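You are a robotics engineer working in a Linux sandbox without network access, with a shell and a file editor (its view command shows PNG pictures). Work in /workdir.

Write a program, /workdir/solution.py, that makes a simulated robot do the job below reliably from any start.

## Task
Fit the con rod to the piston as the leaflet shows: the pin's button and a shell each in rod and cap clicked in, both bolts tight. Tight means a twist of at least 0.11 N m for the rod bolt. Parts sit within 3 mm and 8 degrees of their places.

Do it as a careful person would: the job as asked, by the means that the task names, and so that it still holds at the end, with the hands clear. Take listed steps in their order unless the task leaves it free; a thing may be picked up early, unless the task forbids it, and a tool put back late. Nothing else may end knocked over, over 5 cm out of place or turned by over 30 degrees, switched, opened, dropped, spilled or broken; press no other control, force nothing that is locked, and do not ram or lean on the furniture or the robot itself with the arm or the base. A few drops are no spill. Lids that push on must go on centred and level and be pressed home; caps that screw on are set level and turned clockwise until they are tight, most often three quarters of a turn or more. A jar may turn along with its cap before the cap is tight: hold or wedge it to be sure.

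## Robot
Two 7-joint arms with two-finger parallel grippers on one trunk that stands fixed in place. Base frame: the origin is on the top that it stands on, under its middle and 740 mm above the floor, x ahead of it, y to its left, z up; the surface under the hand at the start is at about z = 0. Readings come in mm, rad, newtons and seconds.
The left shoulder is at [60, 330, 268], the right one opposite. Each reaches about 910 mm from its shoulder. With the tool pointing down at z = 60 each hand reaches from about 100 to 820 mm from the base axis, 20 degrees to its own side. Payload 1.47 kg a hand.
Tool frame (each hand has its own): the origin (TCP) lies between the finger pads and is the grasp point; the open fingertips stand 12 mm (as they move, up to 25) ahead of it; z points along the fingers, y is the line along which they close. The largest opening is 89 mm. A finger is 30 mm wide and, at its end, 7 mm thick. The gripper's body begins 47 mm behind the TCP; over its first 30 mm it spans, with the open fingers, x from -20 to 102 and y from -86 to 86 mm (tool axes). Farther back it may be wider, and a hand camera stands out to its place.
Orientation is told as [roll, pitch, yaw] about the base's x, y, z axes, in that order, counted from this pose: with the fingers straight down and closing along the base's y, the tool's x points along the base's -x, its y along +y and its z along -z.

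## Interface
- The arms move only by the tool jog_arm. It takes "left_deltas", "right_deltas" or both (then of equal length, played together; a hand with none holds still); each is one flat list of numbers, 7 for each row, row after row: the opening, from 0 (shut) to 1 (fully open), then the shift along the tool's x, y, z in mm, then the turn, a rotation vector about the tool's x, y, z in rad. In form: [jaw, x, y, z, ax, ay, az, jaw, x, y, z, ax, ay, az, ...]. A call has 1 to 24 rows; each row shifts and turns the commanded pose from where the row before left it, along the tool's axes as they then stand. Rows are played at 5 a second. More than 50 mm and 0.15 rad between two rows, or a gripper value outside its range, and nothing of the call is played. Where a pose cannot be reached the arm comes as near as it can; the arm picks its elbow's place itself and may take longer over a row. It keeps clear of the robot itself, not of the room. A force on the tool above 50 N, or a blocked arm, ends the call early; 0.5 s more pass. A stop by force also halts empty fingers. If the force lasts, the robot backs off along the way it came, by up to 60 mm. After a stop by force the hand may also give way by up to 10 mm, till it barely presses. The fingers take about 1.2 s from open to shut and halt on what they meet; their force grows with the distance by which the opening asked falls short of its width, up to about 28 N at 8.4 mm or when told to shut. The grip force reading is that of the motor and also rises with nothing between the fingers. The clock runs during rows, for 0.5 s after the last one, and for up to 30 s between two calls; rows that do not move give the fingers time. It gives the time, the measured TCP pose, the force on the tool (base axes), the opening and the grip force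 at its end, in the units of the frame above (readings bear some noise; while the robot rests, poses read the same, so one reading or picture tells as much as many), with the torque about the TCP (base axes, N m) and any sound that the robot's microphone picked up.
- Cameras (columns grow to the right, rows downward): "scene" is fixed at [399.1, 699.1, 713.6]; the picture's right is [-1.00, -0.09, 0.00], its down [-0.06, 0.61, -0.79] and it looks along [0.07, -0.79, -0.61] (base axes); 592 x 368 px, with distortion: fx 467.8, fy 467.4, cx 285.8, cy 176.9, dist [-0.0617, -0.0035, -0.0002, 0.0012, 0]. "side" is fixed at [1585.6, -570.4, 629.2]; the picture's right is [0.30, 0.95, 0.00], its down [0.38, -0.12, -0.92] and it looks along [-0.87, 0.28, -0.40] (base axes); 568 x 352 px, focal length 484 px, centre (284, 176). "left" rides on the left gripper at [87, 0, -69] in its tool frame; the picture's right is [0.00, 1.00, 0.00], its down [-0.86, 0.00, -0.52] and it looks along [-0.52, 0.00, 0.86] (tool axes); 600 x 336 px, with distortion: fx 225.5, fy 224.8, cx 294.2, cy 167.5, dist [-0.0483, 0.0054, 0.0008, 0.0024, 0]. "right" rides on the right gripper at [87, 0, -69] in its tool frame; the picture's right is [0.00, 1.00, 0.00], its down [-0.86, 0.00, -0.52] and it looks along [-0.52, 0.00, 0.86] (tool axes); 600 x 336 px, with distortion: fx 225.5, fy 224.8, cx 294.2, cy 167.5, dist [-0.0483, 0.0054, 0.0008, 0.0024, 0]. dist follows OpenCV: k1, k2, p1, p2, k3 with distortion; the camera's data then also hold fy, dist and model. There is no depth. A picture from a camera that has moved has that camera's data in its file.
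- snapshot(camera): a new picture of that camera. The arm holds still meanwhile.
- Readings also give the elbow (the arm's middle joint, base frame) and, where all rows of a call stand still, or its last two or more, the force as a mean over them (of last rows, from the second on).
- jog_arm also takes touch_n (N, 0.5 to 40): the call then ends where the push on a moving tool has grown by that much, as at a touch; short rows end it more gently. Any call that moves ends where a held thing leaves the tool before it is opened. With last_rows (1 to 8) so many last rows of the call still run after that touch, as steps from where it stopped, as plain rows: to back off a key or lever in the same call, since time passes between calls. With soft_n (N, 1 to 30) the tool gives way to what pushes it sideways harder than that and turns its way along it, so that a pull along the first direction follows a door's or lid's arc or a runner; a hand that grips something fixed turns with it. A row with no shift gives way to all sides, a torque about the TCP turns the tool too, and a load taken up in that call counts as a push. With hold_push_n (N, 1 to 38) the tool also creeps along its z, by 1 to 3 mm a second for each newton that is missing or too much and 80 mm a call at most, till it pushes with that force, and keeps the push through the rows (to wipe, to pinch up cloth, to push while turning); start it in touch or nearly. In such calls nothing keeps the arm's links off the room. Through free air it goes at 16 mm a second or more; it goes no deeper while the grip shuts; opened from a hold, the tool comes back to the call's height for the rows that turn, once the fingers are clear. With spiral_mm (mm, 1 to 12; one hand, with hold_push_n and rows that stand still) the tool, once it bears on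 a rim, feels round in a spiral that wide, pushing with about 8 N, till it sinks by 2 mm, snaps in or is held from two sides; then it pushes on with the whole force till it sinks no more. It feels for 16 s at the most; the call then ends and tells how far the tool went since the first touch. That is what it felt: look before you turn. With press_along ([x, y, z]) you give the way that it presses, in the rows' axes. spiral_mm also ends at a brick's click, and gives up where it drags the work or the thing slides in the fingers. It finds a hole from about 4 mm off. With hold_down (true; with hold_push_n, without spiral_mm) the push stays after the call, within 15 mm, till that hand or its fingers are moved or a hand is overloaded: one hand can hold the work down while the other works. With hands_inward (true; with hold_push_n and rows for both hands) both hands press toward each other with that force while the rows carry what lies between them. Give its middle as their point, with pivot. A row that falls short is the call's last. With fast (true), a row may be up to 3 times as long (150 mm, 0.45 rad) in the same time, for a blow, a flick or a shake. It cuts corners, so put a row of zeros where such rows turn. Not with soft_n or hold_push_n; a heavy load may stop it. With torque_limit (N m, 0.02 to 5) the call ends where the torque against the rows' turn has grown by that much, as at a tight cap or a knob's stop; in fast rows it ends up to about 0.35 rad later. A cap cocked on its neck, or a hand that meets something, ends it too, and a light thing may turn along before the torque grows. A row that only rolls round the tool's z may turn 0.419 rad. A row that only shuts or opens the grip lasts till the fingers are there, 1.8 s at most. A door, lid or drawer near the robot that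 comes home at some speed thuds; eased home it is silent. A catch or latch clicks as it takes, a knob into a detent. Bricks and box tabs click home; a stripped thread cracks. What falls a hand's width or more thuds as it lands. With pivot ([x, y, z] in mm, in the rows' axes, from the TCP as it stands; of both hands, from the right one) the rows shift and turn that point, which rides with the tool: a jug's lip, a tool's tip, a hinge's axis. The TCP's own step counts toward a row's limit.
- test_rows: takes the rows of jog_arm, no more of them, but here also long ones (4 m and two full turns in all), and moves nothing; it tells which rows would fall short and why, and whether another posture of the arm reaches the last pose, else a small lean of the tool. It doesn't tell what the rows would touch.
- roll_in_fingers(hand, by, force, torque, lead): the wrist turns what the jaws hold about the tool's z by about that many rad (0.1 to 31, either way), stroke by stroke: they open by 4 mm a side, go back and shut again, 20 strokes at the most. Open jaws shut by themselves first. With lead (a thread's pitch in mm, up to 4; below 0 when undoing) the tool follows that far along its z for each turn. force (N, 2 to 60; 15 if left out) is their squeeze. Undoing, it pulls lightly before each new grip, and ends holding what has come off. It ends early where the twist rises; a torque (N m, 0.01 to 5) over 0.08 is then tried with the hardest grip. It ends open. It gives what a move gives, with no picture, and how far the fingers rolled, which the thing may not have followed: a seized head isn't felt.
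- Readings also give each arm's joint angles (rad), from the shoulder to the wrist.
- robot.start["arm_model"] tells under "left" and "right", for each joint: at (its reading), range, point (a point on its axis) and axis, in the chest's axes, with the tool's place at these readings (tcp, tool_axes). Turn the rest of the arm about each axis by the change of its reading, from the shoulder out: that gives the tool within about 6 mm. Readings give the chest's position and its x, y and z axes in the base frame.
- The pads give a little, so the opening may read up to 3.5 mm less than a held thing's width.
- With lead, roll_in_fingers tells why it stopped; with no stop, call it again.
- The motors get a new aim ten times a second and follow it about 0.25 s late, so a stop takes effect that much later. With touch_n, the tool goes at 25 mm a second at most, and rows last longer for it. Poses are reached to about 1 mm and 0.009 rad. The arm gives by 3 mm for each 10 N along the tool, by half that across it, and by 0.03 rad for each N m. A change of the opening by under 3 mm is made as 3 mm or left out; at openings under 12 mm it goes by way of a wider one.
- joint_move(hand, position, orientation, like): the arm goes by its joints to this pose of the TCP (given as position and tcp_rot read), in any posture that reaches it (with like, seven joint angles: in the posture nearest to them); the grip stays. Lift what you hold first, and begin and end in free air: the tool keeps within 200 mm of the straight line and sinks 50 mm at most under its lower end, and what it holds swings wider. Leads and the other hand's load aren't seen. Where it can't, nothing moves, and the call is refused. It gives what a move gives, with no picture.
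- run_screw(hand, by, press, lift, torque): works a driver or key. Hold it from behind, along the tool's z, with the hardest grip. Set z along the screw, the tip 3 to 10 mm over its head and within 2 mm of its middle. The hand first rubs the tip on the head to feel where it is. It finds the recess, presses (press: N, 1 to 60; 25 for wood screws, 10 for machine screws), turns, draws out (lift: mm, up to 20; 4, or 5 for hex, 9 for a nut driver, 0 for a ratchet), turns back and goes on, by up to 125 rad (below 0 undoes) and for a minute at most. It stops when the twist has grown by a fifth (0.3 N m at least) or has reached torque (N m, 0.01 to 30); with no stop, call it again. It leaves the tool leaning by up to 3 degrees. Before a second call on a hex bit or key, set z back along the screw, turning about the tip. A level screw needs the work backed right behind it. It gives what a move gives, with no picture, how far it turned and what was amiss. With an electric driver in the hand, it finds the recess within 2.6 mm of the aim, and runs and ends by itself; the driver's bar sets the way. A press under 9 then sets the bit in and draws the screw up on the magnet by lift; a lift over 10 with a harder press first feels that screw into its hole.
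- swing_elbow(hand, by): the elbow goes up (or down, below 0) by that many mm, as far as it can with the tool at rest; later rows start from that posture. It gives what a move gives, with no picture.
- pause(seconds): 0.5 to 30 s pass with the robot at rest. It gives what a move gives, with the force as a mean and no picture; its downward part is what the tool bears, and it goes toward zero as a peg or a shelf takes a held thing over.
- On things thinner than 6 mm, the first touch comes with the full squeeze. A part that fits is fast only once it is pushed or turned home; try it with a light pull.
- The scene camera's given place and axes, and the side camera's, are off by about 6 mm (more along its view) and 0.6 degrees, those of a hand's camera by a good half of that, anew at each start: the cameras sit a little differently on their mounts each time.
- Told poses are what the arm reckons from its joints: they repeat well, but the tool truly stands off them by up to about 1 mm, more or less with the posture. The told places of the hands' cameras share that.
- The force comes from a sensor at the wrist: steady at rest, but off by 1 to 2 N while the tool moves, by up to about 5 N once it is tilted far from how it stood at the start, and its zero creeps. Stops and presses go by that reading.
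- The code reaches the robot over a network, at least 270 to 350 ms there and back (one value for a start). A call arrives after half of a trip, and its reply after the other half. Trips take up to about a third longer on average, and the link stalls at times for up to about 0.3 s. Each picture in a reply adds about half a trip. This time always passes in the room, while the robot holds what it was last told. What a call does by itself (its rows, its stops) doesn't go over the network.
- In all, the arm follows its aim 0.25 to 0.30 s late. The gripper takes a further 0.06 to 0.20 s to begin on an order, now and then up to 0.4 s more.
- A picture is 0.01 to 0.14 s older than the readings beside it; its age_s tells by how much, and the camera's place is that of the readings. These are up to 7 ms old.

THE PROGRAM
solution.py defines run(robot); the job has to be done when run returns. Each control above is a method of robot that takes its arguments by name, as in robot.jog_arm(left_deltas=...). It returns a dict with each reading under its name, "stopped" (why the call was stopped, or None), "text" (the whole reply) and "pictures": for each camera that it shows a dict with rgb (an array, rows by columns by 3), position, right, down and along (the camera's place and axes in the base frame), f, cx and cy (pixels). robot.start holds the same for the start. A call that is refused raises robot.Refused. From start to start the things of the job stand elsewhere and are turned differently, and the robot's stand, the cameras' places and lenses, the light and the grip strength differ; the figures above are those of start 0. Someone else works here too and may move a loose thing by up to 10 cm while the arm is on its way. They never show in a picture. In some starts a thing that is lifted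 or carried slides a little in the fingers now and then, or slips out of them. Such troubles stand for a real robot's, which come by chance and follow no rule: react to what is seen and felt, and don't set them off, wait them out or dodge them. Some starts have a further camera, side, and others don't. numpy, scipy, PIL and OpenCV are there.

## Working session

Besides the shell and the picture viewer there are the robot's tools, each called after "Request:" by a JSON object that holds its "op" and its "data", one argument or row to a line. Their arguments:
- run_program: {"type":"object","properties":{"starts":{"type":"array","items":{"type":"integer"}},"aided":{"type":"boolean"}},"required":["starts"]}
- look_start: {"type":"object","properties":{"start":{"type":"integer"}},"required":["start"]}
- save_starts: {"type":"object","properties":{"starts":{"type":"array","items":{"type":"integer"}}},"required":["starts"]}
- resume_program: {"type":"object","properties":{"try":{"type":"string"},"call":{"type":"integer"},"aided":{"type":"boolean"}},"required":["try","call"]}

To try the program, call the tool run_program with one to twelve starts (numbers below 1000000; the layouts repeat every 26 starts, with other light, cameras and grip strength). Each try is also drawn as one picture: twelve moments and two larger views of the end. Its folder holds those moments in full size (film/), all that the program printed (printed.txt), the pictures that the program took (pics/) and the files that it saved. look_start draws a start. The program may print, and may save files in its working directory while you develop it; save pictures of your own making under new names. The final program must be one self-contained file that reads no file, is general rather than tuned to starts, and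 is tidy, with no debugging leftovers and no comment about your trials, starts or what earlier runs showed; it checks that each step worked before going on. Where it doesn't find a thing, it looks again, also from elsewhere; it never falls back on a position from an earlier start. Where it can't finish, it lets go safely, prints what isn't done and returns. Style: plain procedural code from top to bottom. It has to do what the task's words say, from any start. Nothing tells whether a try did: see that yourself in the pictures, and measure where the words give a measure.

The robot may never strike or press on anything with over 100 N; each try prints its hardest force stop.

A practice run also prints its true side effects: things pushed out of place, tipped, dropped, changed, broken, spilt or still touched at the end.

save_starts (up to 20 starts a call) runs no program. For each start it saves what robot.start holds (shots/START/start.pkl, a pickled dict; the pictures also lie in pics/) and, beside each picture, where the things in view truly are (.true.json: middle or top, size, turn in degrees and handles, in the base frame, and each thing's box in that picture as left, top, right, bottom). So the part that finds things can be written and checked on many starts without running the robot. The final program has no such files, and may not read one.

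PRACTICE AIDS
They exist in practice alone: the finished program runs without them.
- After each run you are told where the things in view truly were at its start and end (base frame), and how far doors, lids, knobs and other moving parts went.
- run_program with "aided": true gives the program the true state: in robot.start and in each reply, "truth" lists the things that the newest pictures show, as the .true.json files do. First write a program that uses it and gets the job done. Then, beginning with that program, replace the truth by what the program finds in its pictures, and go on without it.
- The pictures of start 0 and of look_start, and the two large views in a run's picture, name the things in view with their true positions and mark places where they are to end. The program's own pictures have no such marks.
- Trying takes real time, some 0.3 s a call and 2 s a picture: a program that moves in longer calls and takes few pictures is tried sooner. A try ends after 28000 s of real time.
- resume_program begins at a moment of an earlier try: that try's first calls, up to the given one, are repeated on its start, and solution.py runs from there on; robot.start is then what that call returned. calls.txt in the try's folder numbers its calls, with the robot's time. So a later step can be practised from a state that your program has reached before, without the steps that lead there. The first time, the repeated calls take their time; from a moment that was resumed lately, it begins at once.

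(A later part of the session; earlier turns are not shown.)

Request:
{"op": "run_program", "data": {
  "starts": [390,391,392,393,394,395,396,397,398,399,400,401]
}}

```text
start 390: the program ran to its end; ended at 1404 s after 614 calls; force stops 0; side effects: none; picture: runs/079_start390/film.png
truly, at the start (base frame, mm): con rod middle [558.0, -296.0, 12.0], turned 38.0 degrees; gudgeon pin middle [312.0, 0.0, 26.0], turned 135.0 degrees; rod cap middle [756.0, -351.0, 17.0], turned 142.0 degrees; pin button middle [392.0, -16.0, 10.0], turned -61.0 degrees; copper bearing shell middle [462.0, -362.0, 13.0], turned 91.0 degrees; bright bearing shell middle [493.0, -473.0, 13.0], turned 122.0 degrees; rod bolt middle [286.0, -64.0, 6.0], turned -26.0 degrees; rod bolt middle [485.0, -121.0, 6.0], turned 53.0 degrees; leaflet middle [357.0, -551.0, 133.0], turned 137.0 degrees; slipper piston middle [382.0, -184.0, 45.0], turned 135.0 degrees
truly, at the end (base frame, mm): con rod middle [382.0, -184.0, 115.0], turned -46.0 degrees; gudgeon pin middle [382.0, -183.0, 53.0], turned 135.0 degrees; rod cap middle [382.0, -184.0, 211.0], turned -46.0 degrees; ring dowel middle [406.0, -208.0, 196.0], turned -161.0 degrees; pin button middle [405.0, -161.0, 54.0], turned -45.0 degrees; copper bearing shell middle [382.0, -184.0, 181.0], turned 134.0 degrees; bright bearing shell middle [382.0, -184.0, 207.0], turned 134.0 degrees; rod bolt middle [405.0, -208.0, 211.0], turned 95.0 degrees; rod bolt middle [358.0, -159.0, 211.0], turned 98.0 degrees; leaflet middle [357.0, -551.0, 133.0], turned 137.0 degrees
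The rod is fitted to the piston.

start 391: the program ran to its end; ended at 1375 s after 619 calls; force stops 0; side effects: none; picture: runs/079_start391/film.png
truly, at the start (base frame, mm): con rod middle [628.0, -359.0, 12.0], turned 35.0 degrees; gudgeon pin middle [382.0, -71.0, 26.0], turned 135.0 degrees; rod cap middle [497.0, -486.0, 17.0], turned -173.0 degrees; ring dowel middle [520.0, -72.0, 8.0], turned 145.0 degrees; ring dowel middle [331.0, -118.0, 8.0], turned -25.0 degrees; pin button middle [428.0, -384.0, 10.0], turned 86.0 degrees; copper bearing shell middle [695.0, -688.0, 13.0], turned -157.0 degrees; bright bearing shell middle [641.0, -179.0, 13.0], turned -3.0 degrees; rod bolt middle [408.0, 50.0, 6.0], turned 0.0 degrees; rod bolt middle [512.0, -163.0, 6.0], turned 74.0 degrees; slipper piston middle [453.0, -255.0, 45.0], turned 135.0 degrees; leaflet middle [347.0, -629.0, 133.0], turned 129.0 degrees
truly, at the end (base frame, mm): con rod middle [452.0, -254.0, 115.0], turned 134.0 degrees; gudgeon pin middle [452.0, -255.0, 53.0], turned 135.0 degrees; rod cap middle [452.0, -254.0, 211.0], turned 134.0 degrees; pin button middle [475.0, -232.0, 54.0], turned -45.0 degrees; copper bearing shell middle [452.0, -254.0, 181.0], turned -45.0 degrees; bright bearing shell middle [452.0, -254.0, 207.0], turned -46.0 degrees; rod bolt middle [428.0, -230.0, 211.0], turned 66.0 degrees; rod bolt middle [476.0, -279.0, 211.0], turned -115.0 degrees; leaflet middle [343.0, -631.0, 133.0], turned 131.0 degrees
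the pin's button: the fingers did not get hold of the button; trying again
the shell in the rod: the copper shell has left the fingers; trying again
the cap on the rod: the lined cap has left the fingers; trying again
The rod is fitted to the piston.

start 392: the program ran to its end; ended at 1393 s after 593 calls; force stops 0; side effects: none; picture: runs/079_start392/film.png
truly, at the start (base frame, mm): con rod middle [656.0, -299.0, 12.0], turned 14.0 degrees; gudgeon pin middle [382.0, -71.0, 26.0], turned 135.0 degrees; rod cap middle [542.0, -145.0, 17.0], turned -54.0 degrees; ring dowel middle [404.0, -347.0, 8.0], turned 95.0 degrees; ring dowel middle [465.0, -59.0, 8.0], turned 72.0 degrees; pin button middle [253.0, -29.0, 10.0], turned -64.0 degrees; copper bearing shell middle [546.0, -640.0, 13.0], turned -64.0 degrees; bright bearing shell middle [641.0, -452.0, 13.0], turned 162.0 degrees; rod bolt middle [341.0, -321.0, 6.0], turned -111.0 degrees; rod bolt middle [457.0, 22.0, 6.0], turned 105.0 degrees; slipper piston middle [453.0, -255.0, 45.0], turned 135.0 degrees; leaflet middle [331.0, -650.0, 133.0], turned 127.0 degrees
truly, at the end (base frame, mm): con rod middle [452.0, -254.0, 115.0], turned 134.0 degrees; gudgeon pin middle [452.0, -254.0, 54.0], turned 135.0 degrees; rod cap middle [452.0, -254.0, 211.0], turned 134.0 degrees; ring dowel middle [428.0, -230.0, 196.0], turned 60.0 degrees; ring dowel middle [476.0, -279.0, 196.0], turned 51.0 degrees; pin button middle [476.0, -232.0, 54.0], turned 135.0 degrees; copper bearing shell middle [452.0, -254.0, 181.0], turned -45.0 degrees; bright bearing shell middle [452.0, -254.0, 207.0], turned -46.0 degrees; rod bolt middle [476.0, -279.0, 211.0], turned 131.0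 degrees; rod bolt middle [428.0, -230.0, 211.0], turned 44.0 degrees; leaflet middle [331.0, -650.0, 133.0], turned 127.0 degrees
the first dowel: the dowel is not where it was; trying again
the cap on the rod: the lined cap has left the fingers; trying again
The rod is fitted to the piston.

start 393: the program ran to its end; ended at 1382 s after 610 calls; force stops 0; side effects: none; picture: runs/079_start393/film.png
truly, at the start (base frame, mm): con rod middle [664.0, -318.0, 12.0], turned 19.0 degrees; gudgeon pin middle [382.0, -71.0, 26.0], turned 135.0 degrees; rod cap middle [592.0, -595.0, 17.0], turned -9.0 degrees; ring dowel middle [222.0, -289.0, 8.0], turned 118.0 degrees; pin button middle [348.0, -138.0, 10.0], turned -27.0 degrees; copper bearing shell middle [456.0, -435.0, 13.0], turned -21.0 degrees; bright bearing shell middle [692.0, -664.0, 13.0], turned -67.0 degrees; rod bolt middle [349.0, -7.0, 6.0], turned -13.0 degrees; rod bolt middle [344.0, -297.0, 7.0], turned 59.0 degrees; leaflet middle [410.0, -677.0, 133.0], turned 125.0 degrees; slipper piston middle [453.0, -255.0, 45.0], turned 135.0 degrees
truly, at the end (base frame, mm): con rod middle [452.0, -255.0, 115.0], turned 135.0 degrees; gudgeon pin middle [453.0, -254.0, 53.0], turned 135.0 degrees; rod cap middle [452.0, -255.0, 211.0], turned 135.0 degrees; ring dowel middle [476.0, -279.0, 196.0], turned -107.0 degrees; pin button middle [475.0, -231.0, 54.0], turned 135.0 degrees; copper bearing shell middle [452.0, -255.0, 181.0], turned -45.0 degrees; bright bearing shell middle [452.0, -255.0, 207.0], turned 135.0 degrees; rod bolt middle [428.0, -230.0, 211.0], turned 125.0 degrees; rod bolt middle [476.0, -279.0, 211.0], turned -87.0 degrees; leaflet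 middle [410.0, -677.0, 133.0], turned 125.0 degrees
the first bolt: the bolt is out of this posture's reach; trying again
the first bolt: the bolt is out of this posture's reach; trying again
the first bolt: the bolt is out of this posture's reach; trying again
The rod is fitted to the piston.

start 394: the program ran to its end; ended at 1830 s after 830 calls; force stops 1, the hardest at 50 N; side effects: none; picture: runs/079_start394/film.png
truly, at the start (base frame, mm): con rod middle [627.0, -265.0, 12.0], turned 58.0 degrees; gudgeon pin middle [312.0, 0.0, 26.0], turned 135.0 degrees; rod cap middle [466.0, -349.0, 17.0], turned -53.0 degrees; ring dowel middle [282.0, -204.0, 8.0], turned -140.0 degrees; ring dowel middle [268.0, 85.0, 8.0], turned -30.0 degrees; pin button middle [167.0, 96.0, 10.0], turned 153.0 degrees; copper bearing shell middle [787.0, -306.0, 13.0], turned 143.0 degrees; bright bearing shell middle [534.0, -111.0, 13.0], turned -131.0 degrees; rod bolt middle [79.0, 185.0, 6.0], turned -131.0 degrees; rod bolt middle [228.0, -169.0, 6.0], turned -42.0 degrees; slipper piston middle [382.0, -184.0, 45.0], turned 135.0 degrees; leaflet middle [349.0, -596.0, 133.0], turned 154.0 degrees
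truly, at the end (base frame, mm): con rod middle [382.0, -184.0, 115.0], turned -45.0 degrees; gudgeon pin middle [381.0, -184.0, 53.0], turned 134.0 degrees; rod cap middle [382.0, -184.0, 211.0], turned 135.0 degrees; ring dowel middle [358.0, -160.0, 196.0], turned -42.0 degrees; pin button middle [405.0, -161.0, 54.0], turned -45.0 degrees; copper bearing shell middle [382.0, -184.0, 181.0], turned 136.0 degrees; bright bearing shell middle [382.0, -184.0, 207.0], turned -45.0 degrees; rod bolt middle [406.0, -208.0, 211.0], turned 65.0 degrees; rod bolt middle [358.0, -159.0, 211.0], turned 15.0 degrees; parts carton middle [-226.0, -170.0, 35.0], turned 132.0 degrees
the pin's button: the button has left the fingers; trying again
the first dowel: the fingers did not get hold of the dowel; trying again
the shell in the rod: the copper shell has left the fingers; trying again
the cap on the rod: the lined cap has left the fingers; trying again
the first bolt: the bolt has left the fingers; trying again
The rod is fitted to the piston.

start 395: the program ran to its end; ended at 4416 s after 2315 calls; force stops 0; side effects: pr cap on the floor; pr lower on the floor; picture: runs/079_start395/film.png
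truly, at the start (base frame, mm): con rod middle [642.0, -225.0, 12.0], turned 45.0 degrees; gudgeon pin middle [312.0, 0.0, 26.0], turned 135.0 degrees; rod cap middle [345.0, -321.0, 17.0], turned 172.0 degrees; ring dowel middle [370.0, -31.0, 8.0], turned 153.0 degrees; ring dowel middle [203.0, 47.0, 8.0], turned 76.0 degrees; pin button middle [272.0, -98.0, 10.0], turned 55.0 degrees; copper bearing shell middle [391.0, -408.0, 13.0], turned 142.0 degrees; bright bearing shell middle [514.0, -89.0, 13.0], turned 100.0 degrees; rod bolt middle [205.0, 130.0, 6.0], turned 89.0 degrees; rod bolt middle [201.0, -157.0, 6.0], turned -97.0 degrees; slipper piston middle [382.0, -184.0, 45.0], turned 135.0 degrees; leaflet middle [398.0, -631.0, 133.0], turned 129.0 degrees
truly, at the end (base frame, mm): con rod middle [382.0, -184.0, 115.0], turned -45.0 degrees; gudgeon pin middle [381.0, -184.0, 53.0], turned 135.0 degrees; rod cap middle [538.0, 538.0, -728.0], turned 79.0 degrees; ring dowel middle [406.0, -208.0, 196.0], turned 109.0 degrees; ring dowel middle [358.0, -159.0, 196.0], turned 32.0 degrees; pin button middle [404.0, -161.0, 54.0], turned 135.0 degrees; copper bearing shell middle [382.0, -184.0, 181.0], turned 134.0 degrees; bright bearing shell middle [534.0, 539.0, -728.0], turned -101.0 degrees; rod bolt middle [205.0, 130.0, 6.0], turned 89.0 degrees; rod bolt middle [201.0, -157.0, 6.0], turned -97.0 degrees; slipper piston middle [381.0, -184.0, 45.0], turned 135.0 degrees
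the pin's button: the button has left the fingers; trying again
the pin's button: the button lies otherwise than it seemed; trying again
the cap on the rod: the lined cap has left the fingers; trying again
the cap on the rod: the lined cap lay where no hand could take it; trying again
the cap on the rod: the lined cap lay where no hand could take it; trying again
the cap on the rod: the lined cap lay where no hand could take it; trying again
the cap on the rod: the lined cap is not where it was; trying again
the cap on the rod: the lined cap lay where no hand could take it; trying again
the cap on the rod: the lined cap is not where it was; trying again
the cap on the rod: the lined cap lay where no hand could take it; trying again
the cap on the rod: the lined cap lay where no hand could take it; trying again
a view is left out: the right arm was stopped on its way
the cap on the rod: the lined cap lay where no hand could take it; trying again
the cap on the rod: the lined cap lay where no hand could take it; trying again
the cap on the rod: the lined cap lay where no hand could take it; trying again
the cap on the rod: the lined cap lay where no hand could take it; trying again
the cap on the rod: the lined cap lay where no hand could take it; trying again
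the cap on the rod: the lined cap lay where no hand could take it; trying again
the cap on the rod: the lined cap lay where no hand could take it; trying again
the cap on the rod: the lined cap is not where it was; trying again
the cap on the rod: the lined cap is not where it was; trying again
the cap on the rod: the lined cap lay where no hand could take it; trying again
the cap on the rod: the lined cap is not where it was; trying again
Stopped: it failed too often. Not done: the cap on the rod, the first bolt, the second bolt, tightening the first bolt, tightening the second bolt

start 396: the program ran to its end; ended at 2656 s after 1321 calls; force stops 0; side effects: none; picture: runs/079_start396/film.png
truly, at the start (base frame, mm): con rod middle [644.0, -412.0, 12.0], turned 56.0 degrees; gudgeon pin middle [382.0, -71.0, 26.0], turned 135.0 degrees; rod cap middle [507.0, -602.0, 17.0], turned -39.0 degrees; ring dowel middle [310.0, -107.0, 8.0], turned 98.0 degrees; ring dowel middle [497.0, -136.0, 8.0], turned 121.0 degrees; pin button middle [376.0, -394.0, 10.0], turned 162.0 degrees; copper bearing shell middle [599.0, -558.0, 13.0], turned 94.0 degrees; bright bearing shell middle [637.0, -204.0, 13.0], turned -39.0 degrees; rod bolt middle [562.0, -160.0, 6.0], turned -3.0 degrees; rod bolt middle [278.0, -72.0, 6.0], turned 141.0 degrees; leaflet middle [314.0, -641.0, 133.0], turned 136.0 degrees; slipper piston middle [453.0, -255.0, 45.0], turned 135.0 degrees
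truly, at the end (base frame, mm): con rod middle [452.0, -254.0, 115.0], turned -46.0 degrees; gudgeon pin middle [452.0, -254.0, 53.0], turned 135.0 degrees; rod cap middle [452.0, -254.0, 211.0], turned -46.0 degrees; pin button middle [476.0, -232.0, 54.0], turned 135.0 degrees; copper bearing shell middle [452.0, -254.0, 181.0], turned 135.0 degrees; bright bearing shell middle [452.0, -254.0, 207.0], turned -46.0 degrees; rod bolt middle [428.0, -230.0, 211.0], turned 95.0 degrees; rod bolt middle [476.0, -279.0, 211.0], turned 31.0 degrees; leaflet middle [280.0, -679.0, 133.0], turned 147.0 degrees
the rod in the piston: the rod has left the fingers; trying again
the pin: the pin lay where no hand could take it; trying again
the cap on the rod: the lined cap has left the fingers; trying again
the first bolt: the bolt is not where it was; trying again
the first bolt: the bolt is not where it was; trying again
the first bolt: the bolt is not where it was; trying again
the first bolt: the bolt is not where it was; trying again
the first bolt: the bolt lay where no hand could take it; trying again
the second bolt: the bolt is not where it was; trying again
the second bolt: the bolt is not where it was; trying again
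The rod is fitted to the piston.

start 397: the program ran to its end; ended at 1483 s after 763 calls; force stops 0; side effects: pr cap on the floor; pr lower on the floor; picture: runs/079_start397/film.png
truly, at the start (base frame, mm): con rod middle [726.0, -318.0, 12.0], turned 41.0 degrees; gudgeon pin middle [382.0, -71.0, 26.0], turned 135.0 degrees; rod cap middle [550.0, -409.0, 17.0], turned 70.0 degrees; ring dowel middle [262.0, -200.0, 8.0], turned 0.0 degrees; ring dowel middle [448.0, -29.0, 8.0], turned -77.0 degrees; pin button middle [349.0, -311.0, 10.0], turned 3.0 degrees; copper bearing shell middle [772.0, -511.0, 13.0], turned -52.0 degrees; bright bearing shell middle [363.0, -436.0, 13.0], turned 3.0 degrees; rod bolt middle [270.0, 103.0, 6.0], turned 36.0 degrees; rod bolt middle [188.0, 8.0, 6.0], turned -122.0 degrees; slipper piston middle [453.0, -255.0, 45.0], turned 135.0 degrees; leaflet middle [363.0, -703.0, 133.0], turned 127.0 degrees
truly, at the end (base frame, mm): con rod middle [453.0, -255.0, 115.0], turned 135.0 degrees; gudgeon pin middle [452.0, -255.0, 53.0], turned 135.0 degrees; rod cap middle [773.0, 4.0, -728.0], turned 78.0 degrees; ring dowel middle [477.0, -279.0, 196.0], turned 75.0 degrees; ring dowel middle [429.0, -231.0, 196.0], turned -92.0 degrees; pin button middle [475.0, -232.0, 54.0], turned -45.0 degrees; copper bearing shell middle [453.0, -255.0, 181.0], turned -45.0 degrees; bright bearing shell middle [778.0, 3.0, -728.0], turned 78.0 degrees; rod bolt middle [270.0, 103.0, 6.0], turned 36.0 degrees; rod bolt middle [188.0, 8.0, 6.0], turned -122.0 degrees; leaflet middle [363.0, -703.0, 133.0], turned 127.0 degrees
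the cap on the rod: the lined cap has left the fingers; trying again
the cap on the rod: the lined cap lies otherwise than it seemed; trying again
the cap on the rod: the lined cap has left the fingers; trying again
the cap on the rod: the lined cap has left the fingers; trying again
the cap on the rod: the lined cap lay where no hand could take it; trying again
the cap on the rod: the lined cap has left the fingers; trying again
Stopped: the lined cap is nowhere to be seen. Not done: the cap on the rod, the first bolt, the second bolt, tightening the first bolt, tightening the second bolt

start 398: the program ran to its end; ended at 1443 s after 654 calls; force stops 0; side effects: none; picture: runs/079_start398/film.png
truly, at the start (base frame, mm): con rod middle [625.0, -278.0, 12.0], turned 75.0 degrees; gudgeon pin middle [312.0, 0.0, 26.0], turned 135.0 degrees; rod cap middle [533.0, -128.0, 17.0], turned -148.0 degrees; ring dowel middle [220.0, 27.0, 8.0], turned 87.0 degrees; ring dowel middle [214.0, -203.0, 8.0], turned 64.0 degrees; pin button middle [367.0, -37.0, 10.0], turned 159.0 degrees; copper bearing shell middle [544.0, -530.0, 13.0], turned 41.0 degrees; bright bearing shell middle [559.0, -379.0, 13.0], turned 9.0 degrees; rod bolt middle [462.0, -30.0, 6.0], turned -54.0 degrees; rod bolt middle [28.0, -102.0, 7.0], turned -4.0 degrees; leaflet middle [357.0, -619.0, 133.0], turned 132.0 degrees; slipper piston middle [382.0, -184.0, 45.0], turned 135.0 degrees
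truly, at the end (base frame, mm): con rod middle [381.0, -184.0, 115.0], turned -46.0 degrees; gudgeon pin middle [382.0, -184.0, 54.0], turned 134.0 degrees; rod cap middle [381.0, -183.0, 211.0], turned 134.0 degrees; ring dowel middle [358.0, -159.0, 196.0], turned 47.0 degrees; pin button middle [405.0, -161.0, 54.0], turned -45.0 degrees; copper bearing shell middle [381.0, -184.0, 181.0], turned 135.0 degrees; bright bearing shell middle [381.0, -183.0, 207.0], turned -46.0 degrees; rod bolt middle [405.0, -208.0, 211.0], turned 63.0 degrees; rod bolt middle [358.0, -159.0, 211.0], turned 94.0 degrees; leaflet middle [357.0, -619.0, 133.0], turned 132.0 degrees
The rod is fitted to the piston.

start 399: the program ran to its end; ended at 1346 s after 583 calls; force stops 0; side effects: none; picture: runs/079_start399/film.png
truly, at the start (base frame, mm): con rod middle [672.0, -319.0, 12.0], turned 29.0 degrees; gudgeon pin middle [382.0, -71.0, 26.0], turned 135.0 degrees; rod cap middle [383.0, -429.0, 17.0], turned 104.0 degrees; ring dowel middle [363.0, -163.0, 8.0], turned 103.0 degrees; ring dowel middle [295.0, -55.0, 8.0], turned 149.0 degrees; pin button middle [172.0, -125.0, 10.0], turned -10.0 degrees; copper bearing shell middle [754.0, -432.0, 13.0], turned -180.0 degrees; bright bearing shell middle [516.0, -388.0, 13.0], turned 73.0 degrees; rod bolt middle [451.0, -35.0, 6.0], turned 43.0 degrees; rod bolt middle [320.0, -302.0, 6.0], turned -124.0 degrees; slipper piston middle [453.0, -255.0, 45.0], turned 135.0 degrees; leaflet middle [352.0, -691.0, 133.0], turned 136.0 degrees
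truly, at the end (base frame, mm): con rod middle [453.0, -255.0, 115.0], turned 134.0 degrees; gudgeon pin middle [453.0, -254.0, 53.0], turned 135.0 degrees; rod cap middle [453.0, -255.0, 211.0], turned -46.0 degrees; ring dowel middle [476.0, -279.0, 196.0], turned 87.0 degrees; ring dowel middle [429.0, -230.0, 196.0], turned 100.0 degrees; pin button middle [476.0, -232.0, 54.0], turned 135.0 degrees; copper bearing shell middle [453.0, -255.0, 181.0], turned -46.0 degrees; bright bearing shell middle [453.0, -255.0, 207.0], turned -46.0 degrees; rod bolt middle [476.0, -279.0, 211.0], turned 95.0 degrees; rod bolt middle [429.0, -230.0, 211.0], turned 164.0 degrees; leaflet middle [352.0, -691.0, 133.0], turned 136.0 degrees
the first bolt: the bolt has left the fingers; trying again
The rod is fitted to the piston.

start 400: the program ran to its end; ended at 1292 s after 574 calls; force stops 0; side effects: none; picture: runs/079_start400/film.png
truly, at the start (base frame, mm): con rod middle [588.0, -272.0, 12.0], turned 69.0 degrees; gudgeon pin middle [312.0, 0.0, 26.0], turned 135.0 degrees; rod cap middle [442.0, -406.0, 17.0], turned -119.0 degrees; ring dowel middle [108.0, 139.0, 8.0], turned 130.0 degrees; ring dowel middle [181.0, -323.0, 8.0], turned 47.0 degrees; pin button middle [427.0, 33.0, 10.0], turned 113.0 degrees; copper bearing shell middle [301.0, -297.0, 13.0], turned -151.0 degrees; bright bearing shell middle [515.0, -458.0, 13.0], turned -71.0 degrees; rod bolt middle [228.0, 89.0, 6.0], turned 86.0 degrees; rod bolt middle [455.0, -102.0, 6.0], turned 19.0 degrees; slipper piston middle [382.0, -184.0, 45.0], turned 135.0 degrees; leaflet middle [283.0, -608.0, 133.0], turned 142.0 degrees
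truly, at the end (base frame, mm): con rod middle [382.0, -183.0, 115.0], turned -46.0 degrees; gudgeon pin middle [382.0, -184.0, 53.0], turned 135.0 degrees; rod cap middle [381.0, -183.0, 211.0], turned -46.0 degrees; ring dowel middle [358.0, -159.0, 196.0], turned 116.0 degrees; pin button middle [405.0, -161.0, 54.0], turned 135.0 degrees; copper bearing shell middle [382.0, -183.0, 181.0], turned -45.0 degrees; bright bearing shell middle [381.0, -183.0, 207.0], turned -46.0 degrees; rod bolt middle [358.0, -159.0, 211.0], turned 103.0 degrees; rod bolt middle [405.0, -208.0, 211.0], turned 124.0 degrees; leaflet middle [283.0, -608.0, 133.0], turned 142.0 degrees
The rod is fitted to the piston.

start 401: the program ran to its end; ended at 1552 s after 710 calls; force stops 0; side effects: none; picture: runs/079_start401/film.png
truly, at the start (base frame, mm): con rod middle [163.0, -22.0, 12.0], turned 177.0 degrees; gudgeon pin middle [130.0, -429.0, 26.0], turned -90.0 degrees; rod cap middle [316.0, -219.0, 17.0], turned 109.0 degrees; ring dowel middle [27.0, -530.0, 8.0], turned -118.0 degrees; ring dowel middle [191.0, -606.0, 8.0], turned -100.0 degrees; pin button middle [286.0, -645.0, 10.0], turned 150.0 degrees; copper bearing shell middle [297.0, 17.0, 13.0], turned 23.0 degrees; bright bearing shell middle [219.0, 105.0, 13.0], turned -79.0 degrees; rod bolt middle [321.0, -406.0, 6.0], turned 91.0 degrees; rod bolt middle [410.0, -397.0, 6.0], turned 71.0 degrees; leaflet middle [532.0, -86.0, 133.0], turned -110.0 degrees
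truly, at the end (base frame, mm): con rod middle [210.0, -250.0, 115.0], turned -91.0 degrees; gudgeon pin middle [210.0, -250.0, 53.0], turned 90.0 degrees; rod cap middle [210.0, -249.0, 211.0], turned -91.0 degrees; ring dowel middle [209.0, -284.0, 196.0], turned -55.0 degrees; ring dowel middle [210.0, -216.0, 196.0], turned -53.0 degrees; pin button middle [177.0, -250.0, 54.0], turned 90.0 degrees; copper bearing shell middle [210.0, -250.0, 181.0], turned 90.0 degrees; bright bearing shell middle [210.0, -249.0, 207.0], turned 89.0 degrees; rod bolt middle [209.0, -284.0, 211.0], turned -63.0 degrees; rod bolt middle [210.0, -216.0, 211.0], turned 0.0 degrees
the shell in the rod: the copper shell has left the fingers; trying again
the shell in the cap: the fingers did not get hold of the bright shell; trying again
The rod is fitted to the piston.
```

View /workdir/runs/079_start395/film.png

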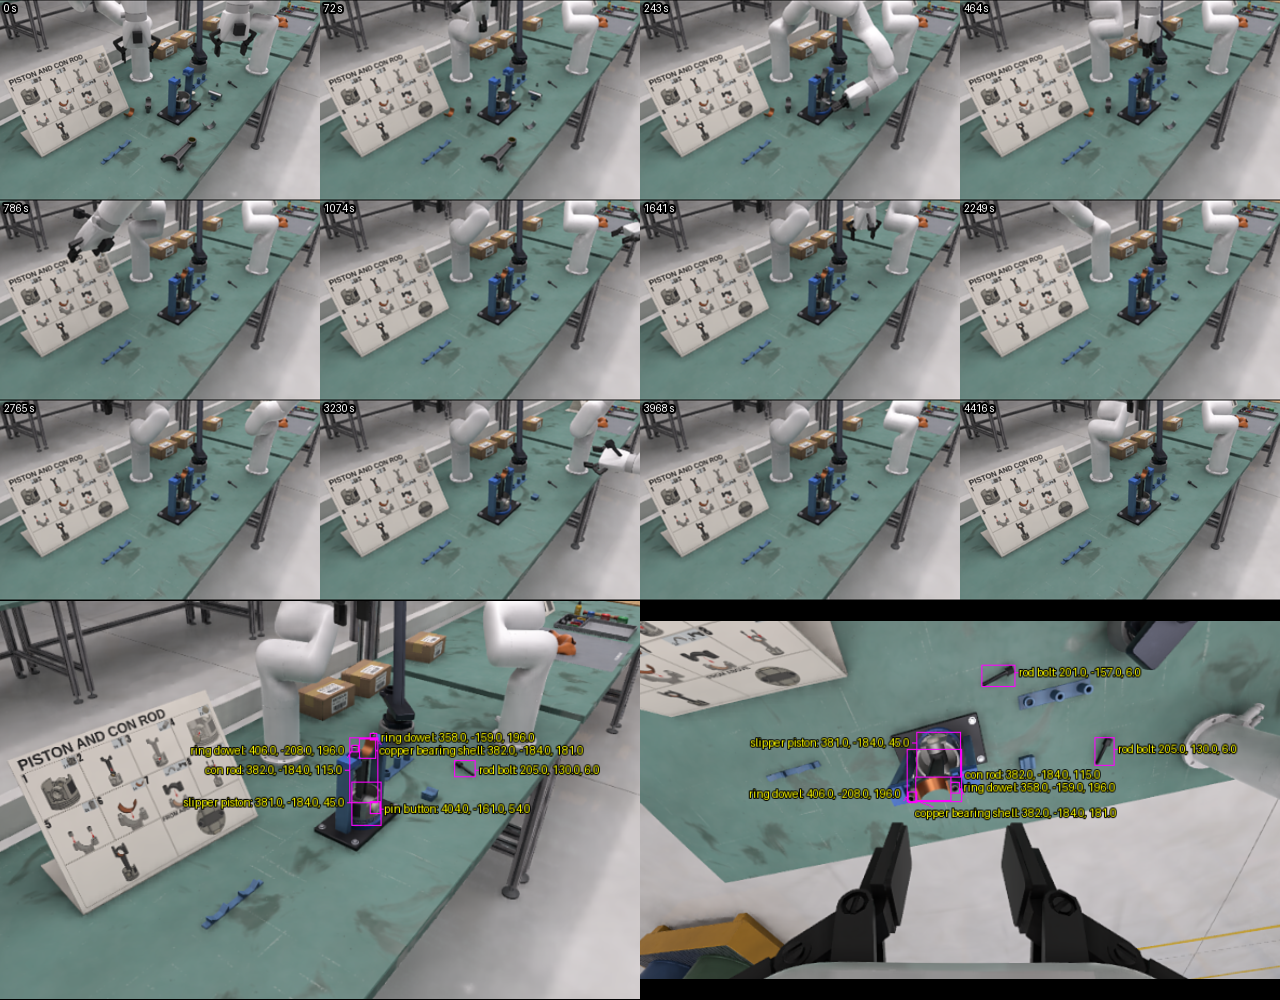

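```bash
cd /workdir; ls runs/079_start395; ls runs/079_start395/pics | wc -l; cat tools/falls.py; cat tools/strip.py; cat tools/tl.py
```

```text
calls.txt
film
film.png
pics
printed.txt
solution.py
570
import glob,re,pickle,numpy as np,sys
np.set_printoptions(precision=0,suppress=True)
rows=[]
for f in sorted(glob.glob('runs/0[3-9][0-9]_*/log.txt')):
    L=open(f).read().split('\n')
    if not any(l.startswith('===== 0 ') for l in L) and 'all' not in sys.argv: continue
    try: F=pickle.load(open(f.replace('log.txt','end.pkl'),'rb'))['S']['F']
    except Exception: continue
    Fi=np.linalg.inv(F); toF=lambda p:Fi[:3,:3]@p+Fi[:3,3]
    for i,l in enumerate(L):
        m=re.search(r'!!!.*the ((?:\w+ shell|lined cap|\w+)) has left the fingers',l)
        if not m: continue
        k=m.group(1); mv=[x for x in L[:i] if re.match(r'\d+ (joint|jog_a)',x)]
        if 'TEST DROP' in mv[-1]: continue
        hand=mv[-1].split()[2]; mv=[x for x in mv if x.split()[2]==hand]
        pos=lambda x:np.array(re.search(r'\[([-\d. ]+)\] f',x).group(1).split(),float)
        a,b=toF(pos(mv[-2])),toF(pos(mv[-1]))
        nxt=next((x for x in L[i:] if x.startswith('  # identify '+k) or x.startswith('=====')),'')
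        mm=re.search(r'\[([-\d. ]+)\]',nxt) if 'identify' in nxt else None
        c=toF(np.array(mm.group(1).split(),float)) if mm else None
        rows.append((k,f[5:17],mv[-1].split()[1],a,b,c))
for k,r,t,a,b,c in sorted(rows,key=lambda r:(r[0],r[4][2])):
    print(f'{k:12s}',r[:3]+r[9:],t[:3],'at',b.round().astype(int).tolist(),'step',(b-a).round().astype(int).tolist(),'-> lost' if c is None else ('went %s %d'%((c-b)[:2].round().astype(int).tolist(),np.linalg.norm((c-b)[:2]))))
print(len(rows))
import sys,cv2,numpy as np,glob
run,last,x0,x1,y0,y1,k=sys.argv[1],sys.argv[2],*map(int,sys.argv[3:7]),float(sys.argv[7])
fs=sorted(glob.glob(f'runs/{run}/pics/*.png'),key=lambda f:int(f.split('/')[-1].split('_')[0]))
a,b=(map(int,last.split(':')) if ':' in last else (None,None))
fs=[f for f in fs if a<=int(f.split('/')[-1].split('_')[0])<=b] if a is not None else fs[-int(last):]
ims=[]
for f in fs:
    im=cv2.resize((255*(cv2.imread(f)[y0:y1,x0:x1]/255)**.75).astype(np.uint8),None,fx=k,fy=k,interpolation=cv2.INTER_CUBIC)
    cv2.putText(im,f.split('/')[-1][:-4],(3,14),0,.5,(0,255,255),1); ims.append(im)
n=max(1,1500//ims[0].shape[1]); ims+=[ims[0]*0]*(-len(ims)%n)
cv2.imwrite(sys.argv[8] if len(sys.argv)>8 else 'v/t.png',np.vstack([np.hstack(ims[i:i+n]) for i in range(0,len(ims),n)]))
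import pickle,glob,sys
for f in sorted(glob.glob(f'runs/{sys.argv[1]}/views/*.pkl')):
    t=pickle.load(open(f,'rb'))['truth'] or []
    print(f[-7:-4],[(x['tilt'],x['centre']) for x in t if sys.argv[2] in x['name']])
```

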